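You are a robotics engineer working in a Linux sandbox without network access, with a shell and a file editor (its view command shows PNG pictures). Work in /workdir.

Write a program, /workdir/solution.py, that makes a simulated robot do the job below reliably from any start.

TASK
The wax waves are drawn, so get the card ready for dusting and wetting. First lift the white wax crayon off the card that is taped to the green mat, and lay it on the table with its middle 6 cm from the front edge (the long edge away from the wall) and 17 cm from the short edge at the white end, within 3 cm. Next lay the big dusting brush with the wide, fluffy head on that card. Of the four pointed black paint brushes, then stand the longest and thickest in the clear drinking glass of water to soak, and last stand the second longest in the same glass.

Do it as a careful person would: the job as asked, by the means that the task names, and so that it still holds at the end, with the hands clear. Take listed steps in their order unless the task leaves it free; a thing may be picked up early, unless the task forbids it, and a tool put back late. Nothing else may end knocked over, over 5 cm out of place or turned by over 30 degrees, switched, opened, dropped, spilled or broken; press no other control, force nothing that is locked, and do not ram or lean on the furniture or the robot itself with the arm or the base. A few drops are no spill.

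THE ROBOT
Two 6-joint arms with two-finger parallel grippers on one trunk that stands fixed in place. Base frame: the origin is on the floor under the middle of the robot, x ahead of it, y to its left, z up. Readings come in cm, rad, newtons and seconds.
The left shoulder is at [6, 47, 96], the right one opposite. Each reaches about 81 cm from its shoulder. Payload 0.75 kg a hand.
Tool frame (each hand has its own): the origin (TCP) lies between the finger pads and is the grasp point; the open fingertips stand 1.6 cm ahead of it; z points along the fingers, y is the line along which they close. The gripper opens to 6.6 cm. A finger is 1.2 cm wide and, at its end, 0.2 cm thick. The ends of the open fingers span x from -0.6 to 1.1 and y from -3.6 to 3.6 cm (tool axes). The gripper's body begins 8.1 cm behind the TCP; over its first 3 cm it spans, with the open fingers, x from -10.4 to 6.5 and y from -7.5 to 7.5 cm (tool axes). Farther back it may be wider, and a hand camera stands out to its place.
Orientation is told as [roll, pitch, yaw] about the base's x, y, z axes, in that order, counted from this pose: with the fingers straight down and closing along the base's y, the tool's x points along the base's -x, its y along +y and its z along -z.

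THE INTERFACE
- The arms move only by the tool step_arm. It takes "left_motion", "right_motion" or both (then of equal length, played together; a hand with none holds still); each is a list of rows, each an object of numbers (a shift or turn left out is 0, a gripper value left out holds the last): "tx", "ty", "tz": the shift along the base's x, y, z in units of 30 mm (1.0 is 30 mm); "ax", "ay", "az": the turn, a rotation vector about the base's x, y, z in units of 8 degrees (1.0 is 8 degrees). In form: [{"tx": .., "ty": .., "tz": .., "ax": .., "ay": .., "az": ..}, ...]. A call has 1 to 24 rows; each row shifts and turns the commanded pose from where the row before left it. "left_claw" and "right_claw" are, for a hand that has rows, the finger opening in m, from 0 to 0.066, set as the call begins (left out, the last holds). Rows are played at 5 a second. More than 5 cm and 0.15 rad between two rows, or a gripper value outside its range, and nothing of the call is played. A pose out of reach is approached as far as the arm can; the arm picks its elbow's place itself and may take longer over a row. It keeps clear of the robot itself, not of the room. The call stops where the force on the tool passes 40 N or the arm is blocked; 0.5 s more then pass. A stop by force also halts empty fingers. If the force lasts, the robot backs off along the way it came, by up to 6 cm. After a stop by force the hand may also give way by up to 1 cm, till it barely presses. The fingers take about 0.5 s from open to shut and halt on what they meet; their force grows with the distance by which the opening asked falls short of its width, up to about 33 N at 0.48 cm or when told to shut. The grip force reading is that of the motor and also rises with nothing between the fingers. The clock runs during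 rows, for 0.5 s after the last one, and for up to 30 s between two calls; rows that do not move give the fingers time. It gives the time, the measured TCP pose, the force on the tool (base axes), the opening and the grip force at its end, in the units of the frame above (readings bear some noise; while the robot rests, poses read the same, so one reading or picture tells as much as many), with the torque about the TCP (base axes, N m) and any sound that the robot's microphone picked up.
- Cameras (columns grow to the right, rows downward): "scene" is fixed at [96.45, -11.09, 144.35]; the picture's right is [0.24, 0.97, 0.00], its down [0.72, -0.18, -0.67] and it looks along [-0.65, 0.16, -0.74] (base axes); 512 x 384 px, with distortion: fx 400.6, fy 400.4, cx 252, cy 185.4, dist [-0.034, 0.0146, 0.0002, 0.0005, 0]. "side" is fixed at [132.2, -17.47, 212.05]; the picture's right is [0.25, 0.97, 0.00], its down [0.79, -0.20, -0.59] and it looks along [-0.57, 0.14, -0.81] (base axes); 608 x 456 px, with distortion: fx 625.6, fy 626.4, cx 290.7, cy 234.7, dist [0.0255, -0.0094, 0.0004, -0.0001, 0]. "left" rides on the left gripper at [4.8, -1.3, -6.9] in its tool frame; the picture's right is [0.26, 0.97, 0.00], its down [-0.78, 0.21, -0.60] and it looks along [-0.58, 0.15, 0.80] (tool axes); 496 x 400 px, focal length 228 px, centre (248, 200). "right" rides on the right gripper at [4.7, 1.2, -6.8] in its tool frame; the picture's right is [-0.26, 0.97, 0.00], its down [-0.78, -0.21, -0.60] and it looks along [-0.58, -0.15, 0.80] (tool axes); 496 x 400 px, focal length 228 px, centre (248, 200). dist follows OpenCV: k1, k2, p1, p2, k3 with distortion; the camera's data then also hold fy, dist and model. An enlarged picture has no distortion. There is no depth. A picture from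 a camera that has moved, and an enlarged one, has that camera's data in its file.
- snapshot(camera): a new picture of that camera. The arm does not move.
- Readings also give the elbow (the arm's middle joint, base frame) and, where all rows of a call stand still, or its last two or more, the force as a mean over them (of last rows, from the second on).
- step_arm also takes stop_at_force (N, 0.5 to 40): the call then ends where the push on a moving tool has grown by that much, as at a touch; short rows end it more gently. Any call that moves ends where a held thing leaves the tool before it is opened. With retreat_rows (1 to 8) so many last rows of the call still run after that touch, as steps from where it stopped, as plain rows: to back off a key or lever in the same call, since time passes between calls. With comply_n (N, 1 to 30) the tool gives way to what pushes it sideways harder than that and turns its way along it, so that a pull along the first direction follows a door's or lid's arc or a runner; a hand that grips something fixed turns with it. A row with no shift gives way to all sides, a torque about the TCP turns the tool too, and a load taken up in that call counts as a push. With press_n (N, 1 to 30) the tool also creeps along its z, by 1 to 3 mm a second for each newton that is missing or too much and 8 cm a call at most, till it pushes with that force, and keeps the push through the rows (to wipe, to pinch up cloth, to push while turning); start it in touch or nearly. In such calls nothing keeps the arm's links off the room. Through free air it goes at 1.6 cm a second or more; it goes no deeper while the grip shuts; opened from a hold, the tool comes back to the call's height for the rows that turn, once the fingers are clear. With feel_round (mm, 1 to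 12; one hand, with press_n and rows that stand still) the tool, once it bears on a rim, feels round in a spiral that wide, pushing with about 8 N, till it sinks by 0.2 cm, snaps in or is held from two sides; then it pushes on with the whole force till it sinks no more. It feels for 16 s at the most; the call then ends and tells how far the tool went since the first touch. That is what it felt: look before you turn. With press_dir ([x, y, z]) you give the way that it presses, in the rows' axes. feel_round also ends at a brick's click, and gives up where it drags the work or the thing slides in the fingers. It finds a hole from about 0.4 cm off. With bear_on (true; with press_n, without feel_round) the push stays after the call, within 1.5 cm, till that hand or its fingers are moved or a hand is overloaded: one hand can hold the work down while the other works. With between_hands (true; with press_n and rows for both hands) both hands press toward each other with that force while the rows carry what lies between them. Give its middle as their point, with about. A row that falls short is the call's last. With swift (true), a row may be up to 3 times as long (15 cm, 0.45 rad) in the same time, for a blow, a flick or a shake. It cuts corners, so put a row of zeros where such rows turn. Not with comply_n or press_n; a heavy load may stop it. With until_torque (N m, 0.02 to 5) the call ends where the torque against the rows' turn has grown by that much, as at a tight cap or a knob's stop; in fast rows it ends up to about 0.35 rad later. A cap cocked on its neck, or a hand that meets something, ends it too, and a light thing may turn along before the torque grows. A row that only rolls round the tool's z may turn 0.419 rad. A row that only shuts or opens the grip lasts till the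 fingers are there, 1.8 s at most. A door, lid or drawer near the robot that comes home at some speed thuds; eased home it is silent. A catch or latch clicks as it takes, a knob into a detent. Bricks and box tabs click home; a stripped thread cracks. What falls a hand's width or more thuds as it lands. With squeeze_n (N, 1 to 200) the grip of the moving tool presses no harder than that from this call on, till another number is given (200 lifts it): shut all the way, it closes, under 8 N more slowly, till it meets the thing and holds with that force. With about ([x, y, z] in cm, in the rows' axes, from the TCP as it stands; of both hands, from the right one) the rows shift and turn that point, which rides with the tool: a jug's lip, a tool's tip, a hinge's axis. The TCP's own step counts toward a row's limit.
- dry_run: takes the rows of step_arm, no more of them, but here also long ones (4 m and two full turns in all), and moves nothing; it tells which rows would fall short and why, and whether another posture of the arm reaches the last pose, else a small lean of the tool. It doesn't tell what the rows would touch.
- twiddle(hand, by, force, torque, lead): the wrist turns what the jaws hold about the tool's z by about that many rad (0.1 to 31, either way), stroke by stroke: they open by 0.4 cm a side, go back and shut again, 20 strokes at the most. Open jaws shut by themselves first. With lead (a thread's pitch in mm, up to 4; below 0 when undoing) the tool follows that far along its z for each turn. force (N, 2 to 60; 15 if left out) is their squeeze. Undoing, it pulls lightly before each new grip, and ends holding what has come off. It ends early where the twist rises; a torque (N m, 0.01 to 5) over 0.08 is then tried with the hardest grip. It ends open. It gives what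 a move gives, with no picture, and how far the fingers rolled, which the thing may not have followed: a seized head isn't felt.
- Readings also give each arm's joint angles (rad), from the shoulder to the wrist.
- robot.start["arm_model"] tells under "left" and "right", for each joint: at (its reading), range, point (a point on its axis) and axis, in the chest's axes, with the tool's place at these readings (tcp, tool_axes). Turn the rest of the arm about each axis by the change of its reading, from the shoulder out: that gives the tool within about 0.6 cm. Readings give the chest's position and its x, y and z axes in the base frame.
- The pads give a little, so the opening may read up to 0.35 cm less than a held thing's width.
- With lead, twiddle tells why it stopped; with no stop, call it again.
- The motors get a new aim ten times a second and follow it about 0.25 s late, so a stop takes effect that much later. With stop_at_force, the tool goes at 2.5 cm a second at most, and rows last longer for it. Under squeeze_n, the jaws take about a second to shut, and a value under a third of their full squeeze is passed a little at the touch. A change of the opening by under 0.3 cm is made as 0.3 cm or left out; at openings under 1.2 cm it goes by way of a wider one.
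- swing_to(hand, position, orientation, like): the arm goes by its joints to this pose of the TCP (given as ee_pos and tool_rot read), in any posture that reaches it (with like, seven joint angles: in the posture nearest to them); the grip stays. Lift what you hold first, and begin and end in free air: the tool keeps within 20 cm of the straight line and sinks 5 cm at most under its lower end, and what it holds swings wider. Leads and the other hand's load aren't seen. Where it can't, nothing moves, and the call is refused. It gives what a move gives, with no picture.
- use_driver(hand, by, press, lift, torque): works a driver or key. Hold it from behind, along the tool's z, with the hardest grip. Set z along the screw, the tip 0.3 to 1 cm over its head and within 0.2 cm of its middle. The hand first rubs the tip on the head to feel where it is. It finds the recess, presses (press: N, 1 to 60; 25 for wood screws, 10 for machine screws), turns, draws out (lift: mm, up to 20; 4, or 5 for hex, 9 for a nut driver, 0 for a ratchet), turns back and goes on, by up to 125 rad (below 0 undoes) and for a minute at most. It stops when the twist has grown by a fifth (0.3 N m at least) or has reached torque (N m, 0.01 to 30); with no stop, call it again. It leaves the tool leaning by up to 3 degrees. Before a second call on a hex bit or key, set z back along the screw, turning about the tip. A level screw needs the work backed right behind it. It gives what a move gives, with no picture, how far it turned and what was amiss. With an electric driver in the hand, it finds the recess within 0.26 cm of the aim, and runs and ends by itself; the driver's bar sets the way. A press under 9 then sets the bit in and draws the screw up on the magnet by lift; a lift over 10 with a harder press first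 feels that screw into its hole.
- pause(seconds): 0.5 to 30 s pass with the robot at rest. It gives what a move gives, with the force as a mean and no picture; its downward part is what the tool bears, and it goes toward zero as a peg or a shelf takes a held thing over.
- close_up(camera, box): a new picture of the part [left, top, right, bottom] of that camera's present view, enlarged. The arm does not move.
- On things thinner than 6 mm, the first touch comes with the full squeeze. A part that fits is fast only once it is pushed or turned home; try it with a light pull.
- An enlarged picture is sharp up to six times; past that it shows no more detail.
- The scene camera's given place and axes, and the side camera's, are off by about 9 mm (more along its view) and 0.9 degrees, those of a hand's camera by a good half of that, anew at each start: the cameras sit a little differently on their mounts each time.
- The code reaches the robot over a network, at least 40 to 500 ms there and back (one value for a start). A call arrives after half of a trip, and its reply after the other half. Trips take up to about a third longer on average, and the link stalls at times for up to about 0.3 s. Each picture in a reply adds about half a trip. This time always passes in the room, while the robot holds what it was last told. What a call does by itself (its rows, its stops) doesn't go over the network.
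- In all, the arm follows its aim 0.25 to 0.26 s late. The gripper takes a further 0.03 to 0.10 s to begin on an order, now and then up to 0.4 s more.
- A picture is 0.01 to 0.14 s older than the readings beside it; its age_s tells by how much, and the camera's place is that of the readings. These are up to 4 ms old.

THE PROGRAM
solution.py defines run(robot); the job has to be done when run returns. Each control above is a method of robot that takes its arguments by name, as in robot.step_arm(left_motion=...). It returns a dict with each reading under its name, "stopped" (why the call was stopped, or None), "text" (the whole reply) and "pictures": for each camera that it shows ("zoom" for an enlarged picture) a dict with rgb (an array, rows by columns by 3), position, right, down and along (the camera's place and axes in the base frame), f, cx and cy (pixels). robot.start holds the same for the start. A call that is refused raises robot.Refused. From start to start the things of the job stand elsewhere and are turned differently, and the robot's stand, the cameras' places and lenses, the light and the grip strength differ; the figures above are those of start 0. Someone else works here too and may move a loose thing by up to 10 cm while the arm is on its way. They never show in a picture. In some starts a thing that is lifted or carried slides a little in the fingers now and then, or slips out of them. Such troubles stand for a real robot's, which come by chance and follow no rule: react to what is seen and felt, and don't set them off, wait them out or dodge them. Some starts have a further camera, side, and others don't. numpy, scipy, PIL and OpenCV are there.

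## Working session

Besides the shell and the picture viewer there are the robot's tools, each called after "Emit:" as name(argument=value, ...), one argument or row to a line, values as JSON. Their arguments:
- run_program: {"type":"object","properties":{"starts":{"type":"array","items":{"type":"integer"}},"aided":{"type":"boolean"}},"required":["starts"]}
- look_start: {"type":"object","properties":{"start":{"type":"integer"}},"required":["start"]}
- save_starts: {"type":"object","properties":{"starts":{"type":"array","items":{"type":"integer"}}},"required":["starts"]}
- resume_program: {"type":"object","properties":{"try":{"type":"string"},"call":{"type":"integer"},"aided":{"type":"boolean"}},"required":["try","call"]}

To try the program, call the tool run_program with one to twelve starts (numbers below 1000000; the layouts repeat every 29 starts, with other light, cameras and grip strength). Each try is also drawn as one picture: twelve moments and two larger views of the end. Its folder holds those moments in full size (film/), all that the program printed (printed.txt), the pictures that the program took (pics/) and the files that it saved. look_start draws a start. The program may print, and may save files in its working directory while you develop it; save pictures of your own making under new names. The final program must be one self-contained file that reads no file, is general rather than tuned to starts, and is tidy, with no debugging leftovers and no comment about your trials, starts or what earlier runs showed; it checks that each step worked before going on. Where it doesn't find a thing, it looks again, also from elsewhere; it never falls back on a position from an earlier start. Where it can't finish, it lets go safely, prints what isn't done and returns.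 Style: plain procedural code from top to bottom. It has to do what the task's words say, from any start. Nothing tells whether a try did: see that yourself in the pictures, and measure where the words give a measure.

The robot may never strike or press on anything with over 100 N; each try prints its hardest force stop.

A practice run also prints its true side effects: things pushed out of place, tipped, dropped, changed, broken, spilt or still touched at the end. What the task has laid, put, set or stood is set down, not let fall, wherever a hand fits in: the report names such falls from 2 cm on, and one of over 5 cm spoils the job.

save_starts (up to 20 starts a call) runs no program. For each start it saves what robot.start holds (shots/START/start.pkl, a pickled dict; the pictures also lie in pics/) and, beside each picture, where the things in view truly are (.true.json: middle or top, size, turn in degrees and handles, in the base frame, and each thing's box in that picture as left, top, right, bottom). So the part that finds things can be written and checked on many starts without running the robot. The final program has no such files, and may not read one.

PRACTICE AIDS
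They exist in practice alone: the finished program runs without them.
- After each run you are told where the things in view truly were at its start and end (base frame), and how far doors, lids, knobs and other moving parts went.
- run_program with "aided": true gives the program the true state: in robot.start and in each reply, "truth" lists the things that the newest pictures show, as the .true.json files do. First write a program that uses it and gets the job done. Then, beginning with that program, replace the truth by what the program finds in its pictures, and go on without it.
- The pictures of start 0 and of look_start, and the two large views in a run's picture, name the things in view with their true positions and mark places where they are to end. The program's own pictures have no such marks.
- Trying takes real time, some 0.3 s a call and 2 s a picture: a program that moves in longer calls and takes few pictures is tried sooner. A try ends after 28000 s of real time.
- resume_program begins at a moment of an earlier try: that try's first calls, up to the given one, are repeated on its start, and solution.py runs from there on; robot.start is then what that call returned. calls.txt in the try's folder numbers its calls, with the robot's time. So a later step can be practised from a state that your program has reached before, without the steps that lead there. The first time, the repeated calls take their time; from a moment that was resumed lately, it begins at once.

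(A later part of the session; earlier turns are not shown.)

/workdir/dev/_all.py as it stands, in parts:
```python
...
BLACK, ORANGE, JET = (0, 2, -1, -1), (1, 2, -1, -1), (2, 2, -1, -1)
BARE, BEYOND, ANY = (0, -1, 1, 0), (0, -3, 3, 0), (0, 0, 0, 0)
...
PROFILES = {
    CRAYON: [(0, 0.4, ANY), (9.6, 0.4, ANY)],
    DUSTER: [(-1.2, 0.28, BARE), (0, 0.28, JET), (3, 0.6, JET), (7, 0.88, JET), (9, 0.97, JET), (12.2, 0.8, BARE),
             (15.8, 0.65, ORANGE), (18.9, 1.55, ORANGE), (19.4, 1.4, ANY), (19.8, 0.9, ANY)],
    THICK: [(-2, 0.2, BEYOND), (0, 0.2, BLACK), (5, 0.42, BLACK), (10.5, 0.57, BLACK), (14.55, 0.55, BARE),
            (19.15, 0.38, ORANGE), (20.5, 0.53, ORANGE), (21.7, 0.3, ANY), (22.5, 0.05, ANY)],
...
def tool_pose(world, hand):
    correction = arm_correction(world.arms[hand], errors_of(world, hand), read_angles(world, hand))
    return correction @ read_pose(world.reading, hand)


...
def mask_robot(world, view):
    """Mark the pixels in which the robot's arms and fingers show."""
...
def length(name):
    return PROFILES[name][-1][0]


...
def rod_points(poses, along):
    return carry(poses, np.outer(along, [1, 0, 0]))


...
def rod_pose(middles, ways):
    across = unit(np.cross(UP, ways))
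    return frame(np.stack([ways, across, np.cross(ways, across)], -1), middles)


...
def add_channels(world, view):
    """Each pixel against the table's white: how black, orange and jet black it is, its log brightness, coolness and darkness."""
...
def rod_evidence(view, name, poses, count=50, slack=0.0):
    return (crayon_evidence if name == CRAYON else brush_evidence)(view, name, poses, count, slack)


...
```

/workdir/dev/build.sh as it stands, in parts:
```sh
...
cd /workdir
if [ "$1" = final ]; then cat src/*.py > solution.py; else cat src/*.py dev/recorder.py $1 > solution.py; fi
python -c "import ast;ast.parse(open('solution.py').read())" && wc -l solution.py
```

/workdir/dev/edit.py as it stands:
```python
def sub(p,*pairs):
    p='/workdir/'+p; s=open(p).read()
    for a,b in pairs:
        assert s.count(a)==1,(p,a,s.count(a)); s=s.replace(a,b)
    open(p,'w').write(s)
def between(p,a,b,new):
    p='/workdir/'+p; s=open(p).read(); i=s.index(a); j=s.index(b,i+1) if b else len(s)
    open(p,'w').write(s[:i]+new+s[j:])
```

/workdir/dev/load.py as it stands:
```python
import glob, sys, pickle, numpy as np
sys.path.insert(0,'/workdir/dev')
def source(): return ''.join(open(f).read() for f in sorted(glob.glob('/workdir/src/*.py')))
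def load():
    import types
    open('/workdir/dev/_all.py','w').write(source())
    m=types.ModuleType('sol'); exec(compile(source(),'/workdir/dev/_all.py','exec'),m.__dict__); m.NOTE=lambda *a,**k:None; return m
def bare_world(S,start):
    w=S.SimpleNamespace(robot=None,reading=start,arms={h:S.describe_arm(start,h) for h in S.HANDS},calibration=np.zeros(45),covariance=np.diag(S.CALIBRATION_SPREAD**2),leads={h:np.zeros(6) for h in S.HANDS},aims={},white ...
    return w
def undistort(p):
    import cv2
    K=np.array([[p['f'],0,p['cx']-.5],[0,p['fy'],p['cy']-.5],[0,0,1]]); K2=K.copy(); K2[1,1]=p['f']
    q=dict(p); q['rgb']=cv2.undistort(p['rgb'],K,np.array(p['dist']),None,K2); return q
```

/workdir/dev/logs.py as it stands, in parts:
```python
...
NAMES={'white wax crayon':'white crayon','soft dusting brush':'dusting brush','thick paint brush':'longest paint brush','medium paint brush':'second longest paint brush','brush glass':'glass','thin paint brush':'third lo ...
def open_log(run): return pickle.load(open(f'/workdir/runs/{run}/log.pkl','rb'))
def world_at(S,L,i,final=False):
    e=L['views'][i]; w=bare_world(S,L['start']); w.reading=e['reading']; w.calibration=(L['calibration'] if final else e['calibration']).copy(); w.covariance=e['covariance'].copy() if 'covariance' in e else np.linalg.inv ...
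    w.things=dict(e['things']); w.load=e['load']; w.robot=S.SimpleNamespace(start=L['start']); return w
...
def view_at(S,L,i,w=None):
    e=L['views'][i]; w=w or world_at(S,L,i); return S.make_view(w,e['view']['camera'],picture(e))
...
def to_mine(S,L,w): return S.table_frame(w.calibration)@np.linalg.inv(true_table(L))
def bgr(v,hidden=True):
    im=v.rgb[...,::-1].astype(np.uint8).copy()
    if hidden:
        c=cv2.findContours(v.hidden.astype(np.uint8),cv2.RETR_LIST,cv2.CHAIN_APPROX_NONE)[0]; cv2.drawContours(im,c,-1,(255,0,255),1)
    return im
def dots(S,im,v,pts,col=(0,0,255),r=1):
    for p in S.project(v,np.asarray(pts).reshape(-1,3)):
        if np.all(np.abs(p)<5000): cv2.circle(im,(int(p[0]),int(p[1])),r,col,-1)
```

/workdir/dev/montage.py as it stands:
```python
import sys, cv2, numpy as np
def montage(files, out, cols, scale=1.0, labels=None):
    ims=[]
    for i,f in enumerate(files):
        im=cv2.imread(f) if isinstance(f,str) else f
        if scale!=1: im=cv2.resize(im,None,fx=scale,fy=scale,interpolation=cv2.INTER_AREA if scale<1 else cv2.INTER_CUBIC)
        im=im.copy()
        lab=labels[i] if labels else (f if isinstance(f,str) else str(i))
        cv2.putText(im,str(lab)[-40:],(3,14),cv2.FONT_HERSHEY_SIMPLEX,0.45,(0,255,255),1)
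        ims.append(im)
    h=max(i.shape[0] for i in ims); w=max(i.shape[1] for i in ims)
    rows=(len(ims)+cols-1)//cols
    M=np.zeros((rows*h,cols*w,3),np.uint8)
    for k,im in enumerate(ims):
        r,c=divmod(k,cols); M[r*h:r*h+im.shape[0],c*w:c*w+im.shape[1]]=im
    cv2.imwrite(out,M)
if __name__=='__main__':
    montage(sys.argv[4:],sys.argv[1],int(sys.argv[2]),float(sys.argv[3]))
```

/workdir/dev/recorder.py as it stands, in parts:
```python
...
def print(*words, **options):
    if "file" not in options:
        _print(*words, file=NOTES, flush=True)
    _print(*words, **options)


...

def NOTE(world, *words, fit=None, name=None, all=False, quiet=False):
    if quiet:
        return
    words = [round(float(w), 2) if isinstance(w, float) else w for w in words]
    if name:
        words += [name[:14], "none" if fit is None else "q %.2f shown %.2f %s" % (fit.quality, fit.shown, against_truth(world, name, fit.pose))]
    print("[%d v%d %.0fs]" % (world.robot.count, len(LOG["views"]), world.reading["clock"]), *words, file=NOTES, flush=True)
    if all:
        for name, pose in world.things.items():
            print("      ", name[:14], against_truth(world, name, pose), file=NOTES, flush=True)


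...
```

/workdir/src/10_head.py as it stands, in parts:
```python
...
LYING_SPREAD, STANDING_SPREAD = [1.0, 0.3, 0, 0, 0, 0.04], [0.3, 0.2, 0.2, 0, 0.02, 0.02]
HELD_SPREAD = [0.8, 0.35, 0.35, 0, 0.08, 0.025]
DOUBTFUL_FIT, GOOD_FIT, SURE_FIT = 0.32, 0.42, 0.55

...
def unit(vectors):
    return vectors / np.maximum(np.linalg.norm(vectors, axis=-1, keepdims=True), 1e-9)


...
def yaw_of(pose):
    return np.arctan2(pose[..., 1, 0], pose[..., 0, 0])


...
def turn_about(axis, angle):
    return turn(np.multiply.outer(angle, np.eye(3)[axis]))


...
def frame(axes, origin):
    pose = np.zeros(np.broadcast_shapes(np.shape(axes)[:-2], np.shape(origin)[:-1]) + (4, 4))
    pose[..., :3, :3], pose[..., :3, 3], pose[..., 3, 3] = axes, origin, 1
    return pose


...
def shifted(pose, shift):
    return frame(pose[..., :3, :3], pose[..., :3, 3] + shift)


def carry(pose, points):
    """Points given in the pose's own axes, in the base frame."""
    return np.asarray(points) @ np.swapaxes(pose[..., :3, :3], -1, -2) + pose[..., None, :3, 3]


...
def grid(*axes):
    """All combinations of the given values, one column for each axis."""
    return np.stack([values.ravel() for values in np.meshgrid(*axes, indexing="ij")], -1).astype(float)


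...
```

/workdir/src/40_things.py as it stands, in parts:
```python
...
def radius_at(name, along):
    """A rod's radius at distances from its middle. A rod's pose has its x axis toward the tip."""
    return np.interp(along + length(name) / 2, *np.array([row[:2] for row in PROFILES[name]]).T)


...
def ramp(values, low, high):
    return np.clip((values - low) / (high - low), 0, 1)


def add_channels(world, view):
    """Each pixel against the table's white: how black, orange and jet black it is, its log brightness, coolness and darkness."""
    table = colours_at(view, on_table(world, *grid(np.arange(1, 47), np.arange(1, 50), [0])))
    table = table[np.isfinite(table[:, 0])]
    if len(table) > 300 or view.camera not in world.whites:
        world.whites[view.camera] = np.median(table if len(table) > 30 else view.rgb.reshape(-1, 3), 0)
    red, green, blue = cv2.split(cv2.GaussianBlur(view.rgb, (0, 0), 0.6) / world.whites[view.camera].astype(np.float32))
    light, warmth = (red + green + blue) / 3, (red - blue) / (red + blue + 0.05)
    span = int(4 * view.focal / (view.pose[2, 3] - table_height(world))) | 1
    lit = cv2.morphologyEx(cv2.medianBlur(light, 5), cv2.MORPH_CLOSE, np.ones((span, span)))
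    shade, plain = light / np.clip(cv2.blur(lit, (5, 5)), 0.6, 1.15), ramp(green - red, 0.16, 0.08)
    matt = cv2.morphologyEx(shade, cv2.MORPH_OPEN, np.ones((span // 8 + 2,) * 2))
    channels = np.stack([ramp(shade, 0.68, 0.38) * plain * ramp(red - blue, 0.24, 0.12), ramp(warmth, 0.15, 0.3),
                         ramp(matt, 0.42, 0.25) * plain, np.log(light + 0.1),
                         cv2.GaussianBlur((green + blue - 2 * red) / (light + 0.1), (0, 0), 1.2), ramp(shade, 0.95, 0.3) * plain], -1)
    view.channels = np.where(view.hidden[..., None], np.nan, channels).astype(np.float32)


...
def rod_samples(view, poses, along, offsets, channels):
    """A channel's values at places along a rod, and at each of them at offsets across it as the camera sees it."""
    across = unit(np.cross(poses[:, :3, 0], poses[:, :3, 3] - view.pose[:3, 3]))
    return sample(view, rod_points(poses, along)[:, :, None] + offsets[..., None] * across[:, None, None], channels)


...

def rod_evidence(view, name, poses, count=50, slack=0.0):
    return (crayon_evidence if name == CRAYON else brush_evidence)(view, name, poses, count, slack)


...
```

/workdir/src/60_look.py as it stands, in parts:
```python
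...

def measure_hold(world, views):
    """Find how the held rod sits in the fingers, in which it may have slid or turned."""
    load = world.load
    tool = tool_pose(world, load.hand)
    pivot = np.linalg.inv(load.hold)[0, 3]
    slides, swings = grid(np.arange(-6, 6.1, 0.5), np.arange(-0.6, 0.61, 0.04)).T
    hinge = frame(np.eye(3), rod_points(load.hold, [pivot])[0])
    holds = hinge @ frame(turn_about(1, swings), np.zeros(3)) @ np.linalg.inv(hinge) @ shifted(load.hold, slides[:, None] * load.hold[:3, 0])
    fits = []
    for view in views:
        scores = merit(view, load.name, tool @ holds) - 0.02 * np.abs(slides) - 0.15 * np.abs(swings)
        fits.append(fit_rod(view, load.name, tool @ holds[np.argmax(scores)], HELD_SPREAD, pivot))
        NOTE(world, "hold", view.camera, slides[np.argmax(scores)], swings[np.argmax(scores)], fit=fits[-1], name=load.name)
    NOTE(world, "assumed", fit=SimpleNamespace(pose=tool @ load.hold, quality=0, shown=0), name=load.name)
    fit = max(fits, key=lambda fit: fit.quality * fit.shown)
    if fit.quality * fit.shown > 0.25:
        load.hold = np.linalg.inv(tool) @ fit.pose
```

View /workdir/dev/m1.png

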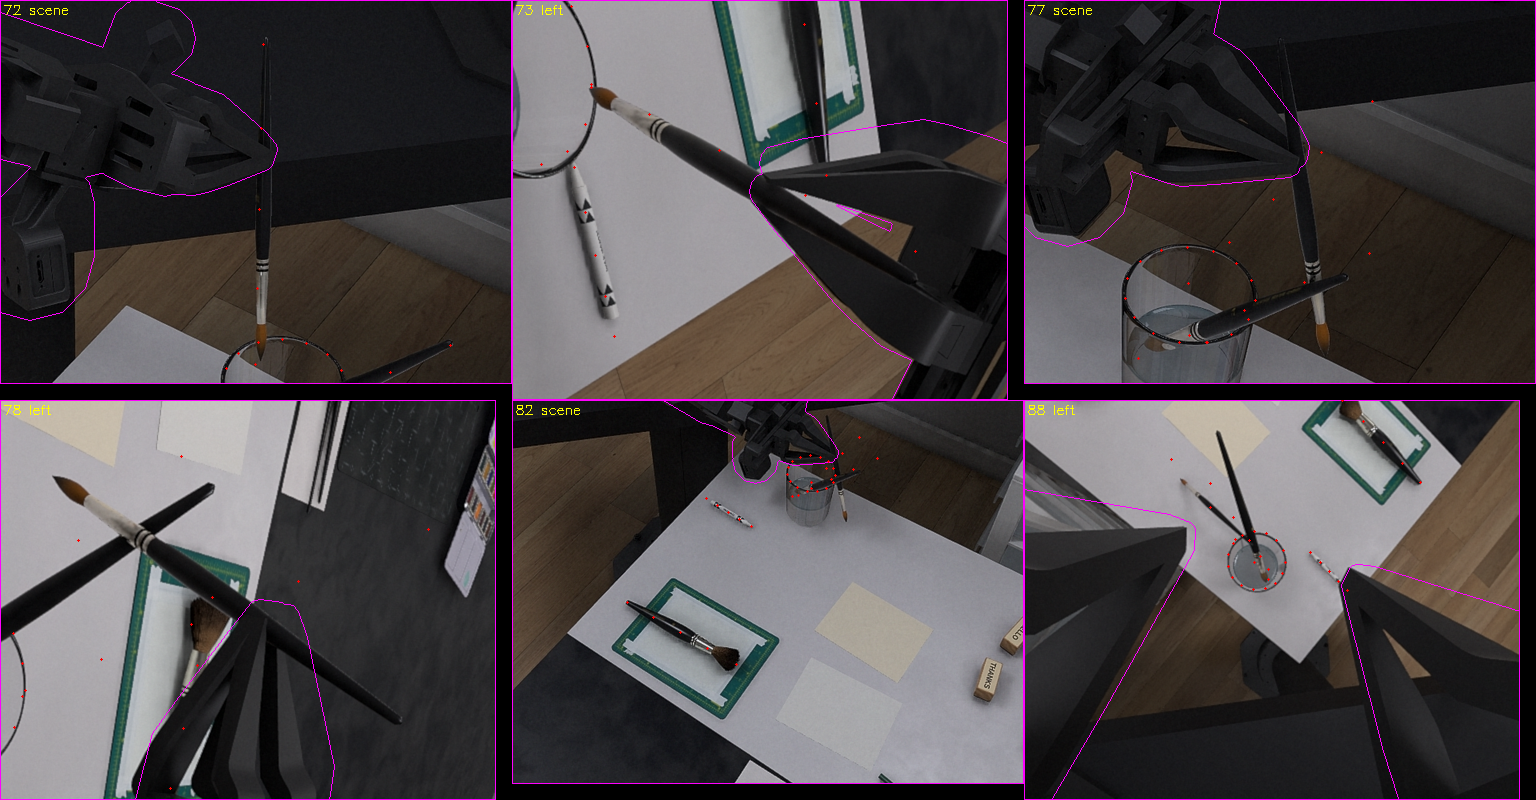

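```bash
cd /workdir; export OPENBLAS_NUM_THREADS=1; cat > dev/t38.py <<'EOF'
"""cache the hold measurements"""
from logs import *
import glob,re,os
S=load(); out=[]
for d in sorted(glob.glob('runs/01[1-9]*')+glob.glob('runs/0[2-9]*')):
    if not os.path.exists(d+'/log.pkl'): continue
    L=open_log(d[5:]); 
    if not L['truth']: continue
    for i in [int(m)-1 for m in re.findall(r'v(\d+) \d+s\] assumed',open(d+'/notes.txt').read())]:
        e=L['views'][i]; n=e['load'].name; tn={v:k for k,v in NAMES.items()}[n]
        if tn not in e['truth']: continue
        w=world_at(S,L,i); M=to_mine(S,L,w); t=e['truth'][tn]
        out.append(dict(lab=d[5:8]+d[14:]+'/%d'%i,L=dict(start={k:v for k,v in L['start'].items() if k!='pictures'}|{'pictures':{c:{k:(v if k!='rgb' else v[:1,:1]) for k,v in p.items()} for c,p in L['start']['pictures'].items()}},views=[L['views'][i-1],e]),centre=S.carry(M,[t['centre']])[0],yaw=np.radians(t['yaw'])+S.yaw_of(M)))
pickle.dump(out,open('/tmp/holds.pkl','wb')); print(len(out))
EOF
python dev/t38.py
cat > /tmp/e.py <<'EOF'
import sys; sys.path.insert(0,'/workdir/dev')
from edit import *
between('src/60_look.py','def measure_hold',None,'''def measure_hold(world, views):
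    """Find how far the held brush has slid and swung in the fingers from all views together, and tell how well that fits.

    Each view may show the hand a little shifted and turned.
    """
    load = world.load
    tool = tool_pose(world, load.hand)
    hinge = frame(np.eye(3), rod_points(load.hold, [np.linalg.inv(load.hold)[0, 3]])[0])
    shifts, turns = grid(np.arange(-0.6, 0.61, 0.2), [-0.04, 0, 0.04]).T
    slides, swings = grid(np.arange(-6, 6.1, 0.75), np.arange(-0.7, 0.71, 0.05)).T
    for count in (30, 60):
        holds = hinge @ frame(turn_about(1, swings), np.zeros(3)) @ np.linalg.inv(hinge) @ shifted(load.hold, np.outer(slides, load.hold[:3, 0]))
        rods, scores = (tool @ holds)[:, None], -0.04 * np.abs(slides) - 0.3 * np.abs(swings)
        for view in views:
            across = unit(np.cross(rods[..., :3, 0], rods[..., :3, 3] - view.pose[:3, 3]))
            poses = rod_pose(rods[..., :3, 3] + shifts[:, None] * across, rods[..., :3, 0] + turns[:, None] * across)
            evidence = rod_evidence(view, load.name, poses.reshape(-1, 4, 4), count)[0].reshape(len(holds), -1)
            scores += (evidence - 0.1 * shifts ** 2 - 20 * turns ** 2).max(1)
        best = np.argmax(scores)
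        NOTE(world, "hold", slides[best], swings[best], scores[best], fit=SimpleNamespace(pose=rods[best, 0], quality=0, shown=0), name=load.name, quiet=count == 30)
        slides, swings = grid(slides[best] + np.arange(-0.75, 0.8, 0.25), swings[best] + np.arange(-0.06, 0.07, 0.015)).T
    NOTE(world, "assumed", fit=SimpleNamespace(pose=tool @ load.hold, quality=0, shown=0), name=load.name)
    if scores[best] > HOLD_FIT:
        load.hold = holds[best]
    return scores[best]


''')
sub('src/10_head.py',('HELD_SPREAD = [0.8, 0.35, 0.35, 0, 0.08, 0.025]\n','HOLD_FIT = 0.2\n'))
EOF
python /tmp/e.py
cat > dev/t39.py <<'EOF'
from logs import *
import time
S=load(); R=np.random.default_rng(1); t0=time.time(); E=[]
for c in pickle.load(open('/tmp/holds.pkl','rb')):
    L=c['L']; w=world_at(S,L,1); vs=[]
    for i in (0,1):
        v=view_at(S,L,i,w); v.pose=L['views'][i]['view']['pose']; S.mask_robot(w,v); S.add_channels(w,v); vs.append(v)
    T=S.tool_pose(w,w.load.hand); h0=w.load.hold.copy(); line=c['lab']
    def err(h):
        P=T@h; a=(P[:3,3]-c['centre'])@P[:3,:3]; return np.r_[a[0],np.hypot(a[1],a[2]),np.degrees(np.angle(np.exp(1j*(S.yaw_of(P)-c['yaw']))))*np.hypot(*P[:2,0])]
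    line+=' ass %s'%err(h0).round(1); q=S.measure_hold(w,vs); h1=w.load.hold; line+=' fit %s %.2f |'%(err(h1).round(1),q); E.append(np.r_[err(h0),err(h1)])
    for k in range(3):
        hinge=S.frame(np.eye(3),S.rod_points(h1,[np.linalg.inv(h1)[0,3]])[0]); sw,sl=[(0.45,0),(-0.45,0),(0,R.choice([-3,3]))][k]
        w.load.hold=hinge@S.frame(S.turn_about(1,sw),np.zeros(3))@np.linalg.inv(hinge)@S.shifted(h1,sl*h1[:3,0]); q=S.measure_hold(w,vs)
        line+=' tip %.1f q%.2f'%(np.linalg.norm(S.rod_points(w.load.hold,[10])-S.rod_points(h1,[10])),q)
    print(line,flush=True)
print(np.percentile(np.abs(E),[50,90],axis=0),time.time()-t0)
EOF
python dev/t39.py
```

```text
49
0110/36 ass [0.7 0.2 0.1] fit [-0.1  0.2 -0.2] 0.48 | tip 0.2 q0.35 tip 0.7 q0.34 tip 0.0 q0.40
0112/34 ass [0.  0.4 0.7] fit [0.  0.2 0.1] 1.15 | tip 0.3 q1.05 tip 0.3 q1.05 tip 0.0 q1.04
0112/44 ass [ 0.4  0.1 -0.6] fit [ 0.4  0.1 -0.2] 0.58 | tip 0.2 q0.41 tip 0.2 q0.41 tip 0.3 q0.47
0120/45 ass [1.4 0.2 0.6] fit [0.1 0.3 0. ] 0.45 | tip 0.2 q0.40 tip 0.2 q0.40 tip 0.3 q0.39
0120/67 ass [0.5 0.1 0.4] fit [0.3 0.1 0. ] 0.30 | tip 6.6 q0.18 tip 0.2 q0.20 tip 3.0 q0.20
0121/56 ass [-0.3  0.2 -0.3] fit [ 0.4  0.2 -0.5] 0.46 | tip 0.2 q0.31 tip 0.2 q0.34 tip 0.1 q0.45
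0121/82 ass [0.2 0.1 0.2] fit [0.4 0.1 0.2] 0.25 | tip 6.2 q0.14 tip 6.2 q0.10 tip 3.0 q0.14
0123/39 ass [ 5.   0.  -0.7] fit [ 5.   0.  -0.7] 0.01 | tip 5.5 q-0.13 tip 5.5 q-0.15 tip 3.0 q-0.36
0123/50 ass [ 0.1  0.2 -0.1] fit [ 0.1  0.2 -0.1] 0.27 | tip 5.3 q0.08 tip 5.3 q0.08 tip 3.0 q0.15
0124/38 ass [ 0.2  0.4 -0.1] fit [ 0.2  0.4 -0. ] 0.93 | tip 0.1 q0.77 tip 0.9 q0.76 tip 0.1 q0.82
0124/49 ass [-0.6  0.4 -0.5] fit [ 0.4  0.3 -0.5] 0.73 | tip 0.3 q0.61 tip 0.3 q0.66 tip 0.5 q0.66
0157/47 ass [0.1 0.2 0.2] fit [-0.1  0.1  0.1] 0.25 | tip 4.7 q0.14 tip 4.7 q0.17 tip 3.0 q0.16
0157/66 ass [ 0.3  1.3 53.6] fit [ 0.1  0.2 -0.6] 0.23 | tip 0.1 q0.31 tip 0.3 q0.30 tip 0.0 q0.32
0157/71 ass [0.4 0.3 5.9] fit [0.4 0.1 0.4] 0.44 | tip 0.1 q0.33 tip 0.1 q0.32 tip 0.0 q0.35
01610/46 ass [ 0.5  0.2 -1.1] fit [ 0.   0.1 -0. ] 0.49 | tip 1.0 q0.47 tip 0.8 q0.57 tip 0.7 q0.48
01610/65 ass [0.2 0.1 0.2] fit [0.2 0.  1.6] 0.59 | tip 0.2 q0.47 tip 0.8 q0.49 tip 0.6 q0.50
0166/52 ass [-0.4  0.3 -0.3] fit [0.1 0.2 0.2] 0.26 | tip 6.8 q0.11 tip 6.8 q0.19 tip 3.0 q0.17
0166/71 ass [-0.6  0.  -0. ] fit [-0.1  0.1 -2.2] 0.46 | tip 0.3 q0.35 tip 0.5 q0.35 tip 0.0 q0.38
0168/46 ass [ 0.7  0.2 -0. ] fit [ 0.5  0.2 -0. ] 0.81 | tip 0.2 q0.64 tip 0.4 q0.65 tip 0.0 q0.70
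0168/65 ass [ 0.2  0.1 -0.5] fit [ 0.2  0.1 -0.5] 0.95 | tip 0.3 q0.79 tip 0.3 q0.82 tip 0.0 q0.83
0169/46 ass [-0.3  0.4  1.7] fit [-0.3  0.4  1.7] 0.19 | tip 5.8 q0.07 tip 5.8 q0.04 tip 3.0 q0.07
0169/65 ass [ 0.5  0.2 -0.1] fit [ 0.2  0.2 -0.9] 0.28 | tip 5.2 q0.12 tip 5.2 q0.09 tip 3.0 q0.18
01711/46 ass [-0.2  0.2  0.3] fit [-0.2  0.1  0.2] 0.73 | tip 0.8 q0.63 tip 0.4 q0.59 tip 0.6 q0.65
01711/65 ass [-0.4  0.  -0.1] fit [ 0.1  0.  -0.3] 0.34 | tip 0.6 q0.22 tip 5.2 q0.18 tip 0.0 q0.25
01712/48 ass [-0.2  0.2  0.4] fit [-0.2  0.2  0.2] 0.74 | tip 0.2 q0.58 tip 0.3 q0.56 tip 0.3 q0.63
01712/67 ass [ 0.3  0.3 -0.2] fit [0.3 0.3 0.6] 0.24 | tip 6.1 q0.13 tip 6.1 q0.14 tip 3.0 q0.13
01713/46 ass [-1.3  0.4 -0. ] fit [ 0.5  0.3 -0.1] 0.61 | tip 0.4 q0.55 tip 0.2 q0.49 tip 0.0 q0.58
01713/51 ass [-0.1  0.2  0.6] fit [-0.1  0.2  0.6] 0.92 | tip 0.4 q0.78 tip 0.6 q0.80 tip 0.2 q0.80
01713/70 ass [-0.5  0.2 -0.4] fit [ 0.3  0.2 -0.2] 0.90 | tip 0.3 q0.80 tip 0.4 q0.79 tip 0.0 q0.81
01714/47 ass [-0.5  0.2 -0.2] fit [ 0.   0.2 -0.2] 0.89 | tip 0.3 q0.70 tip 0.3 q0.74 tip 0.0 q0.79
01714/52 ass [-0.   0.2  0.2] fit [0.2 0.2 0.2] 0.91 | tip 0.4 q0.80 tip 0.2 q0.77 tip 0.0 q0.80
01714/71 ass [-0.1  0.3  1.3] fit [-0.1  0.3  1.9] 0.91 | tip 0.2 q0.74 tip 0.4 q0.74 tip 0.0 q0.79
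01815/54 ass [-0.2  0.2  0.3] fit [-0.2  0.2  0.3] 0.19 | tip 5.5 q0.05 tip 5.5 q0.05 tip 3.0 q0.11
01815/73 ass [-0.1  0.2  0.1] fit [-0.1  0.2  0.1] -0.12 | tip 5.2 q-0.25 tip 5.2 q-0.29 tip 3.0 q-0.20
01816/54 ass [0.  0.1 0.1] fit [0.  0.1 0.1] 0.18 | tip 5.6 q0.07 tip 5.6 q0.03 tip 3.0 q0.07
01816/73 ass [0.2 0.4 0.1] fit [-0.3  0.4  0.3] 0.28 | tip 5.5 q0.17 tip 5.5 q0.17 tip 0.1 q0.21
01817/46 ass [-0.6  0.2 -0.3] fit [ 0.4  0.2 -0.4] 0.55 | tip 0.1 q0.49 tip 0.8 q0.51 tip 0.0 q0.48
01817/65 ass [0.  0.2 0.1] fit [ 0.3  0.2 -0. ] 0.43 | tip 0.3 q0.29 tip 0.5 q0.28 tip 0.0 q0.33
01818/63 ass [-0.9  0.2 -0.1] fit [0.3 0.2 0.3] 0.59 | tip 0.6 q0.53 tip 0.2 q0.47 tip 0.0 q0.52
01818/82 ass [-0.1  0.2 -0.2] fit [ 0.4  0.2 -0.2] 0.43 | tip 0.1 q0.29 tip 0.3 q0.27 tip 0.0 q0.33
01919/54 ass [ 0.2  0.5 -1. ] fit [-0.   0.5 -1. ] 0.71 | tip 0.2 q0.55 tip 0.2 q0.54 tip 0.0 q0.60
01919/73 ass [ 0.1  0.3 -0.5] fit [0.1 0.3 0.3] 0.54 | tip 0.6 q0.38 tip 0.4 q0.35 tip 0.5 q0.46
01919/78 ass [  1.    1.4 -71.8] fit [0.4 0.1 2.2] 0.30 | tip 0.8 q0.40 tip 0.6 q0.37 tip 0.7 q0.43
01920/62 ass [-0.3  0.1  1.3] fit [0.4 0.1 1.6] 0.89 | tip 0.7 q0.89 tip 0.8 q0.84 tip 0.0 q0.80
01920/81 ass [-0.2  0.2  0.1] fit [0.1 0.1 0. ] 1.06 | tip 0.5 q0.93 tip 0.6 q0.87 tip 0.0 q0.96
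01921/52 ass [ 0.   0.2 -0.2] fit [ 0.   0.1 -0.3] 0.61 | tip 0.8 q0.43 tip 0.5 q0.48 tip 0.6 q0.51
01921/71 ass [-0.3  0.1 -0.5] fit [ 0.2  0.1 -0.5] 0.39 | tip 0.1 q0.26 tip 11.0 q0.32 tip 0.0 q0.29
01923/46 ass [-0.3  0.1  0.5] fit [-0.3  0.1  0.5] 0.18 | tip 5.7 q-0.00 tip 5.7 q0.02 tip 3.0 q0.06
01923/65 ass [ 0.3  0.3 -0.6] fit [ 0.8  0.3 -1.3] 0.30 | tip 6.6 q0.14 tip 6.6 q0.17 tip 3.0 q0.18
[[0.29 0.2  0.29 0.21 0.17 0.28]
 [0.75 0.38 1.33 0.45 0.34 1.59]] 79.46669816970825
```

```bash
cd /workdir; export OPENBLAS_NUM_THREADS=1; cat > dev/t40.py <<'EOF'
from logs import *
S=load(); ims=[];labs=[]
C={c['lab']:c for c in pickle.load(open('/tmp/holds.pkl','rb'))}
for lab in sys.argv[1:]:
    c=C[lab]; L=c['L']; w=world_at(S,L,1)
    for i in (0,1):
        v=view_at(S,L,i,w); v.pose=L['views'][i]['view']['pose']; S.mask_robot(w,v); S.add_channels(w,v); im=bgr(v)
        P=S.tool_pose(w,w.load.hand)@w.load.hold
        dots(S,im,v,S.rod_points(P,np.linspace(-.5,.5,5)*S.length(w.load.name)),r=2); ims.append(im); labs.append(lab+' '+v.camera+' %.2f %.2f'%tuple(np.ravel(S.rod_evidence(v,w.load.name,P[None]))))
montage(ims,'dev/m1.png',4,.75,labs)
EOF
python dev/t40.py 0123/39 01815/73 0169/46 01923/46 01816/54 01921/71 0121/82 01712/67
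```

```text
(no output)
```

View /workdir/dev/m1.png

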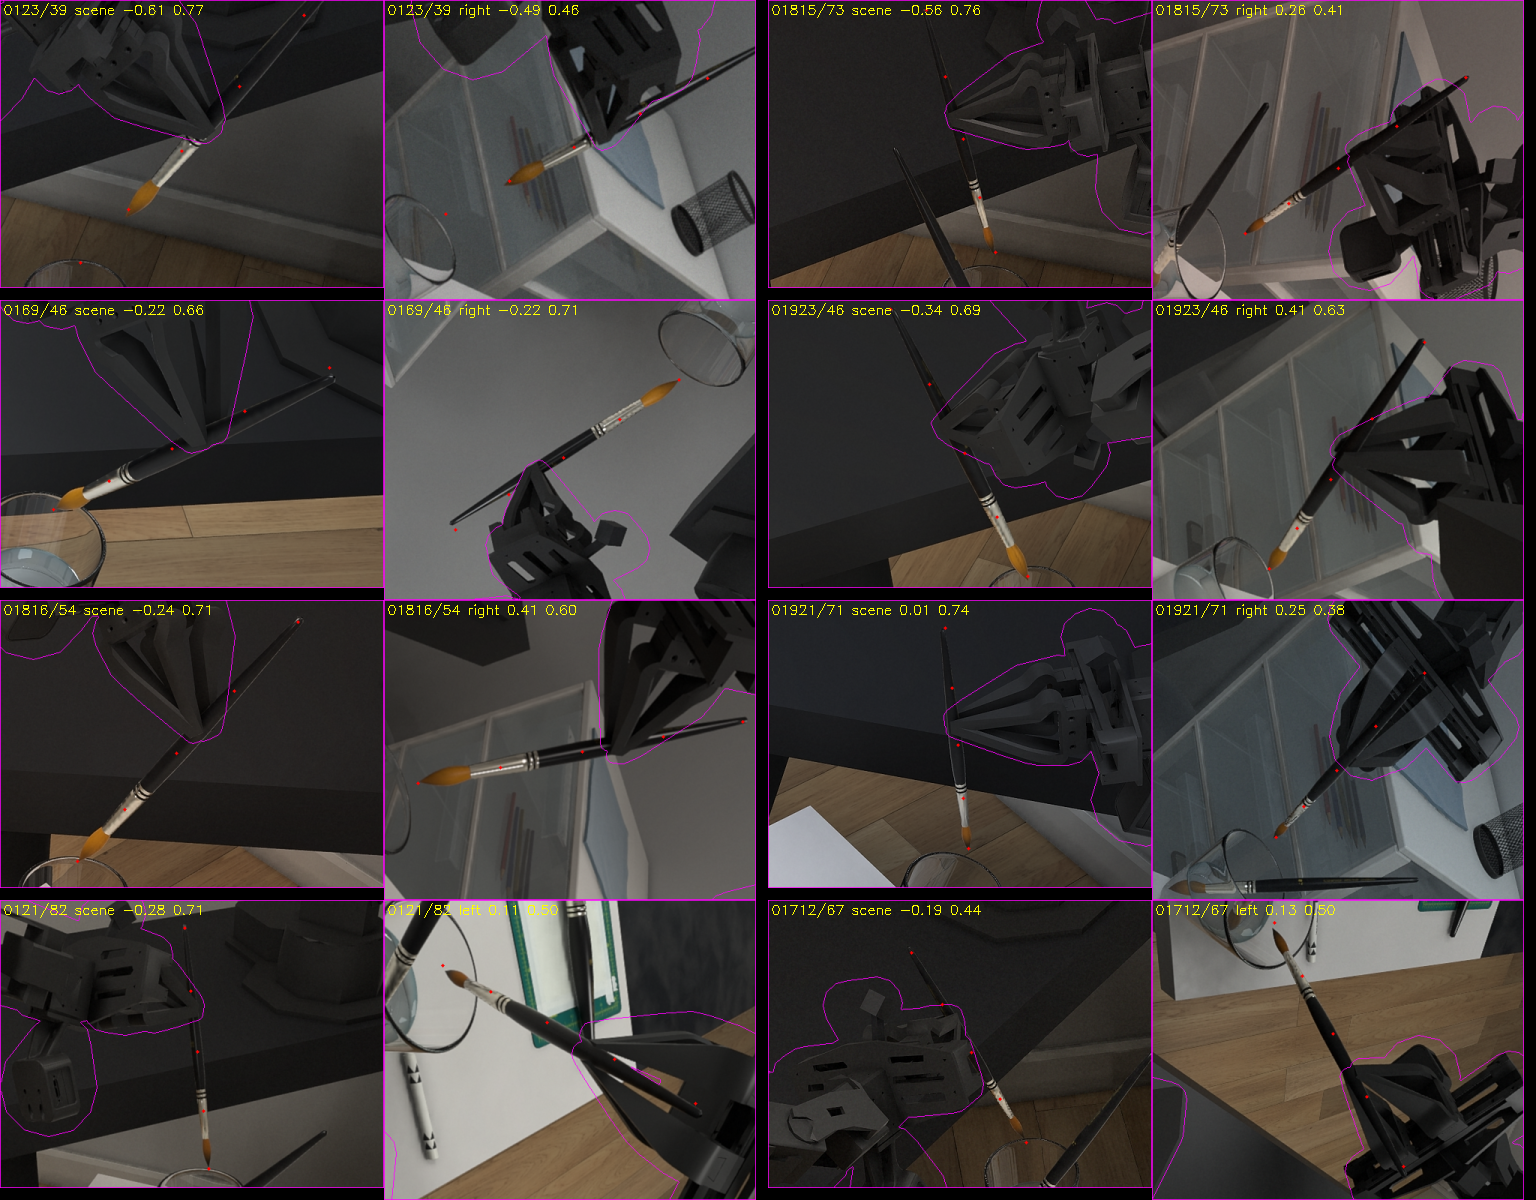

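```bash
cd /workdir; export OPENBLAS_NUM_THREADS=1; cat > /tmp/e.py <<'EOF'
import sys; sys.path.insert(0,'/workdir/dev')
from edit import *
sub('src/40_things.py',('''ramp(shade, 0.95, 0.3) * plain], -1)''','''ramp(shade, 0.95, 0.3) * plain, warmth], -1)'''),
('its log brightness, coolness and darkness','its log brightness, coolness, darkness and warmth'),
('''def rod_evidence(''','''def raised_evidence(view, name, rods, count):
    """How well a view bears out a paint brush that is off the table, before any background: by its dark handle, its bright
    ferrule and its orange hair. The view may show it a little shifted and turned."""
    shifts, turns = grid(np.arange(-0.6, 0.61, 0.2), [-0.04, 0, 0.04]).T
    across = unit(np.cross(rods[:, :3, 0], rods[:, :3, 3] - view.pose[:3, 3]))[:, None]
    poses = rod_pose(rods[:, None, :3, 3] + shifts[:, None] * across, rods[:, None, :3, 0] + turns[:, None] * across).reshape(-1, 4, 4)
    distances = np.linspace(0.3, length(name) - 1, count)
    ferrule, hair = (next(row[0] for row in PROFILES[name] if row[2] == look) for look in (BARE, ORANGE))
    along = distances - length(name) / 2
    values = rod_samples(view, poses, along, np.outer(radius_at(name, along) + 0.35, [0, -1, 1]), np.where(distances > hair, 6, 3)[:, None])
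    inside, rises = values[..., 0], values[..., 1:] - values[..., :1]
    dark, warm = 2 * ramp(inside, -0.6, -0.9) - 1, 2 * ramp(inside, 0.15, 0.35) - 1
    scores = np.select([distances < ferrule, distances < hair],
                       [np.minimum(dark, np.clip(rises / 0.25, -1, 1).mean(-1)), np.minimum(-dark, ramp(rises, 0, -0.3).mean(-1))],
                       2 * np.minimum(warm, ramp(rises, 0, -0.15).mean(-1)))
    return (np.nan_to_num(scores).mean(-1).reshape(len(rods), -1) - 0.1 * shifts ** 2 - 20 * turns ** 2).max(1)


def rod_evidence('''))
between('src/60_look.py','def measure_hold',None,'''def measure_hold(world, views):
    """Find how far the held brush has slid and swung in the fingers from all views together, and tell how well that fits."""
    load = world.load
    tool = tool_pose(world, load.hand)
    hinge = frame(np.eye(3), rod_points(load.hold, [np.linalg.inv(load.hold)[0, 3]])[0])
    slides, swings = grid(np.arange(-6, 6.1, 0.75), np.arange(-0.7, 0.71, 0.05)).T
    for count in (30, 60):
        holds = hinge @ frame(turn_about(1, swings), np.zeros(3)) @ np.linalg.inv(hinge) @ shifted(load.hold, np.outer(slides, load.hold[:3, 0]))
        scores = sum(raised_evidence(view, load.name, tool @ holds, count) for view in views)
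        best = np.argmax(scores - 0.03 * np.abs(slides) - 0.3 * np.abs(swings))
        NOTE(world, "hold", slides[best], swings[best], scores[best], fit=SimpleNamespace(pose=tool @ holds[best], quality=0, shown=0), name=load.name, quiet=count == 30, rods=tool @ holds, scores=scores, best=best)
        slides, swings = grid(slides[best] + np.arange(-0.75, 0.8, 0.25), swings[best] + np.arange(-0.06, 0.07, 0.015)).T
    NOTE(world, "assumed", fit=SimpleNamespace(pose=tool @ load.hold, quality=0, shown=0), name=load.name)
    if scores[best] > HOLD_FIT:
        load.hold = holds[best]
    return scores[best]


''')
sub('dev/recorder.py',('all=False, quiet=False)','all=False, quiet=False, **more)'))
sub('dev/t39.py',("E=[]\n","E=[]; N=[]\ndef NOTE(w,*a,**k):\n    if a[0]=='hold' and k['quiet']: tips=S.rod_points(k['rods'],[10])[:,0]; N.append(k['scores'][np.linalg.norm(tips-tips[k['best']],axis=1)>3.5].max())\nS.NOTE=NOTE\n"),
("line+=' fit %s %.2f |'%(err(h1).round(1),q)","line+=' fit %s %.2f false %.2f |'%(err(h1).round(1),q,N[-1])"),("line+=' tip %.1f q%.2f'%(np.linalg.norm(S.rod_points(w.load.hold,[10])-S.rod_points(h1,[10])),q)","line+=' %.1f'%np.linalg.norm(S.rod_points(w.load.hold,[10])-S.rod_points(h1,[10]))"))
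EOF
python /tmp/e.py; python dev/t39.py
```

```text
0110/36 ass [0.7 0.2 0.1] fit [-0.1  0.2 -0. ] 0.95 false 0.01 | 0.2 0.2 0.0
0112/34 ass [0.  0.4 0.7] fit [0.3 0.4 0.7] 1.54 false 0.16 | 0.6 0.8 0.0
0112/44 ass [ 0.4  0.1 -0.6] fit [ 0.4  0.1 -0. ] 1.08 false 0.31 | 0.3 0.4 0.6
0120/45 ass [1.4 0.2 0.6] fit [-0.1  0.2  0.6] 0.89 false -0.06 | 0.2 0.3 0.0
0120/67 ass [0.5 0.1 0.4] fit [0.3 0.1 0. ] 0.86 false 0.20 | 0.3 0.7 0.2
0121/56 ass [-0.3  0.2 -0.3] fit [ 0.4  0.2 -0.5] 0.87 false -0.26 | 0.2 0.4 0.1
0121/82 ass [0.2 0.1 0.2] fit [0.2 0.1 0.2] 0.46 false 0.07 | 0.1 0.3 0.0
0123/39 ass [ 5.   0.  -0.7] fit [0.  0.1 0.1] 0.78 false -0.47 | 0.2 0.2 0.0
0123/50 ass [ 0.1  0.2 -0.1] fit [ 0.1  0.2 -1.4] 0.47 false -0.31 | 1.0 0.3 1.2
0124/38 ass [ 0.2  0.4 -0.1] fit [ 0.7  0.4 -0.1] 1.28 false -0.17 | 0.6 0.5 0.0
0124/49 ass [-0.6  0.4 -0.5] fit [ 0.6  0.3 -0.5] 1.14 false -0.13 | 0.4 0.5 0.0
0157/47 ass [0.1 0.2 0.2] fit [0.4 0.2 0.2] 0.91 false -0.23 | 0.2 0.3 0.0
0157/66 ass [ 0.3  1.3 53.6] fit [ 0.1  0.2 -0.2] 1.27 false 0.45 | 0.5 0.4 0.2
0157/71 ass [0.4 0.3 5.9] fit [ 0.1  0.1 -0.2] 1.22 false 0.20 | 0.2 0.2 0.0
01610/46 ass [ 0.5  0.2 -1.1] fit [ 0.   0.2 -0.7] 1.30 false -0.24 | 0.3 0.9 0.0
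01610/65 ass [0.2 0.1 0.2] fit [0.4 0.  2. ] 1.00 false 0.58 | 0.4 0.2 0.0
0166/52 ass [-0.4  0.3 -0.3] fit [0.1 0.2 0.4] 0.82 false 0.19 | 0.4 0.2 0.8
0166/71 ass [-0.6  0.  -0. ] fit [-0.1  0.  -0. ] 0.91 false -0.18 | 0.3 0.3 0.2
0168/46 ass [ 0.7  0.2 -0. ] fit [ 0.2  0.2 -0. ] 1.32 false 0.24 | 0.2 0.4 0.1
0168/65 ass [ 0.2  0.1 -0.5] fit [-0.   0.1 -0.5] 1.40 false 0.18 | 0.3 0.3 0.0
0169/46 ass [-0.3  0.4  1.7] fit [-0.3  0.5  1.3] 0.91 false -0.28 | 0.7 0.7 0.0
0169/65 ass [ 0.5  0.2 -0.1] fit [-0.   0.2 -0.2] 0.37 false -0.10 | 0.2 0.6 0.0
01711/46 ass [-0.2  0.2  0.3] fit [0.3 0.2 0.3] 1.23 false -0.11 | 0.5 0.1 0.0
01711/65 ass [-0.4  0.  -0.1] fit [-0.1  0.  -0.3] 0.98 false 0.21 | 0.5 0.3 0.0
01712/48 ass [-0.2  0.2  0.4] fit [0.1 0.2 0.4] 0.86 false -0.23 | 0.2 0.2 0.0
01712/67 ass [ 0.3  0.3 -0.2] fit [0.1 0.3 0.6] 0.61 false 0.23 | 0.2 0.3 0.0
01713/46 ass [-1.3  0.4 -0. ] fit [ 0.5  0.3 -0.1] 1.09 false -0.30 | 0.4 0.3 0.9
01713/51 ass [-0.1  0.2  0.6] fit [-0.1  0.1  2. ] 1.62 false 0.02 | 0.4 1.1 0.0
01713/70 ass [-0.5  0.2 -0.4] fit [0.5 0.2 0.2] 1.30 false -0.09 | 0.3 0.3 0.0
01714/47 ass [-0.5  0.2 -0.2] fit [ 0.   0.2 -0.2] 1.19 false 0.12 | 0.2 0.3 0.2
01714/52 ass [-0.   0.2  0.2] fit [0.2 0.2 0.2] 1.41 false 0.23 | 0.1 0.3 0.0
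01714/71 ass [-0.1  0.3  1.3] fit [0.1 0.4 0.8] 1.03 false 0.07 | 0.5 0.3 0.0
01815/54 ass [-0.2  0.2  0.3] fit [0.3 0.2 0.4] 0.74 false -0.39 | 0.5 0.3 0.4
01815/73 ass [-0.1  0.2  0.1] fit [0.1 0.2 0.5] 0.45 false -0.40 | 0.8 0.4 0.1
01816/54 ass [0.  0.1 0.1] fit [-0.2  0.1  2. ] 0.63 false -0.26 | 1.6 1.0 0.0
01816/73 ass [0.2 0.4 0.1] fit [-0.   0.2 -2. ] 0.86 false 0.37 | 0.2 0.4 0.1
01817/46 ass [-0.6  0.2 -0.3] fit [ 0.7  0.2 -0.3] 1.25 false 0.43 | 0.4 0.3 0.0
01817/65 ass [0.  0.2 0.1] fit [ 0.   0.2 -0.4] 1.00 false 0.40 | 0.1 0.1 0.0
01818/63 ass [-0.9  0.2 -0.1] fit [ 0.3  0.2 -0.3] 0.78 false -0.34 | 0.2 0.2 0.0
01818/82 ass [-0.1  0.2 -0.2] fit [ 0.1  0.2 -1.4] 1.20 false 0.46 | 0.9 0.8 0.0
01919/54 ass [ 0.2  0.5 -1. ] fit [ 0.7  0.5 -0.9] 1.42 false 0.25 | 0.5 0.4 0.0
01919/73 ass [ 0.1  0.3 -0.5] fit [0.1 0.3 0.3] 1.05 false 0.44 | 0.3 0.5 0.0
01919/78 ass [  1.    1.4 -71.8] fit [-0.3  0.1  2.2] 0.99 false 0.43 | 0.5 0.5 0.6
01920/62 ass [-0.3  0.1  1.3] fit [-0.   0.4 -0.6] 1.44 false -0.12 | 0.7 0.8 0.0
01920/81 ass [-0.2  0.2  0.1] fit [-0.2  0.3  0.3] 1.40 false 0.35 | 1.0 0.4 0.0
01921/52 ass [ 0.   0.2 -0.2] fit [ 0.8  0.2 -0.2] 1.36 false 0.10 | 0.4 0.3 0.0
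01921/71 ass [-0.3  0.1 -0.5] fit [-0.   0.  -1.4] 0.91 false 0.51 | 0.2 0.9 0.0
01923/46 ass [-0.3  0.1  0.5] fit [0.4 0.1 0.5] 0.81 false -0.32 | 0.2 0.5 0.0
01923/65 ass [ 0.3  0.3 -0.6] fit [ 0.3  0.2 -2. ] 1.09 false 0.51 | 0.2 0.2 0.0
[[0.29 0.2  0.29 0.16 0.19 0.37]
 [0.75 0.38 1.33 0.54 0.36 1.97]] 64.30230116844177
```

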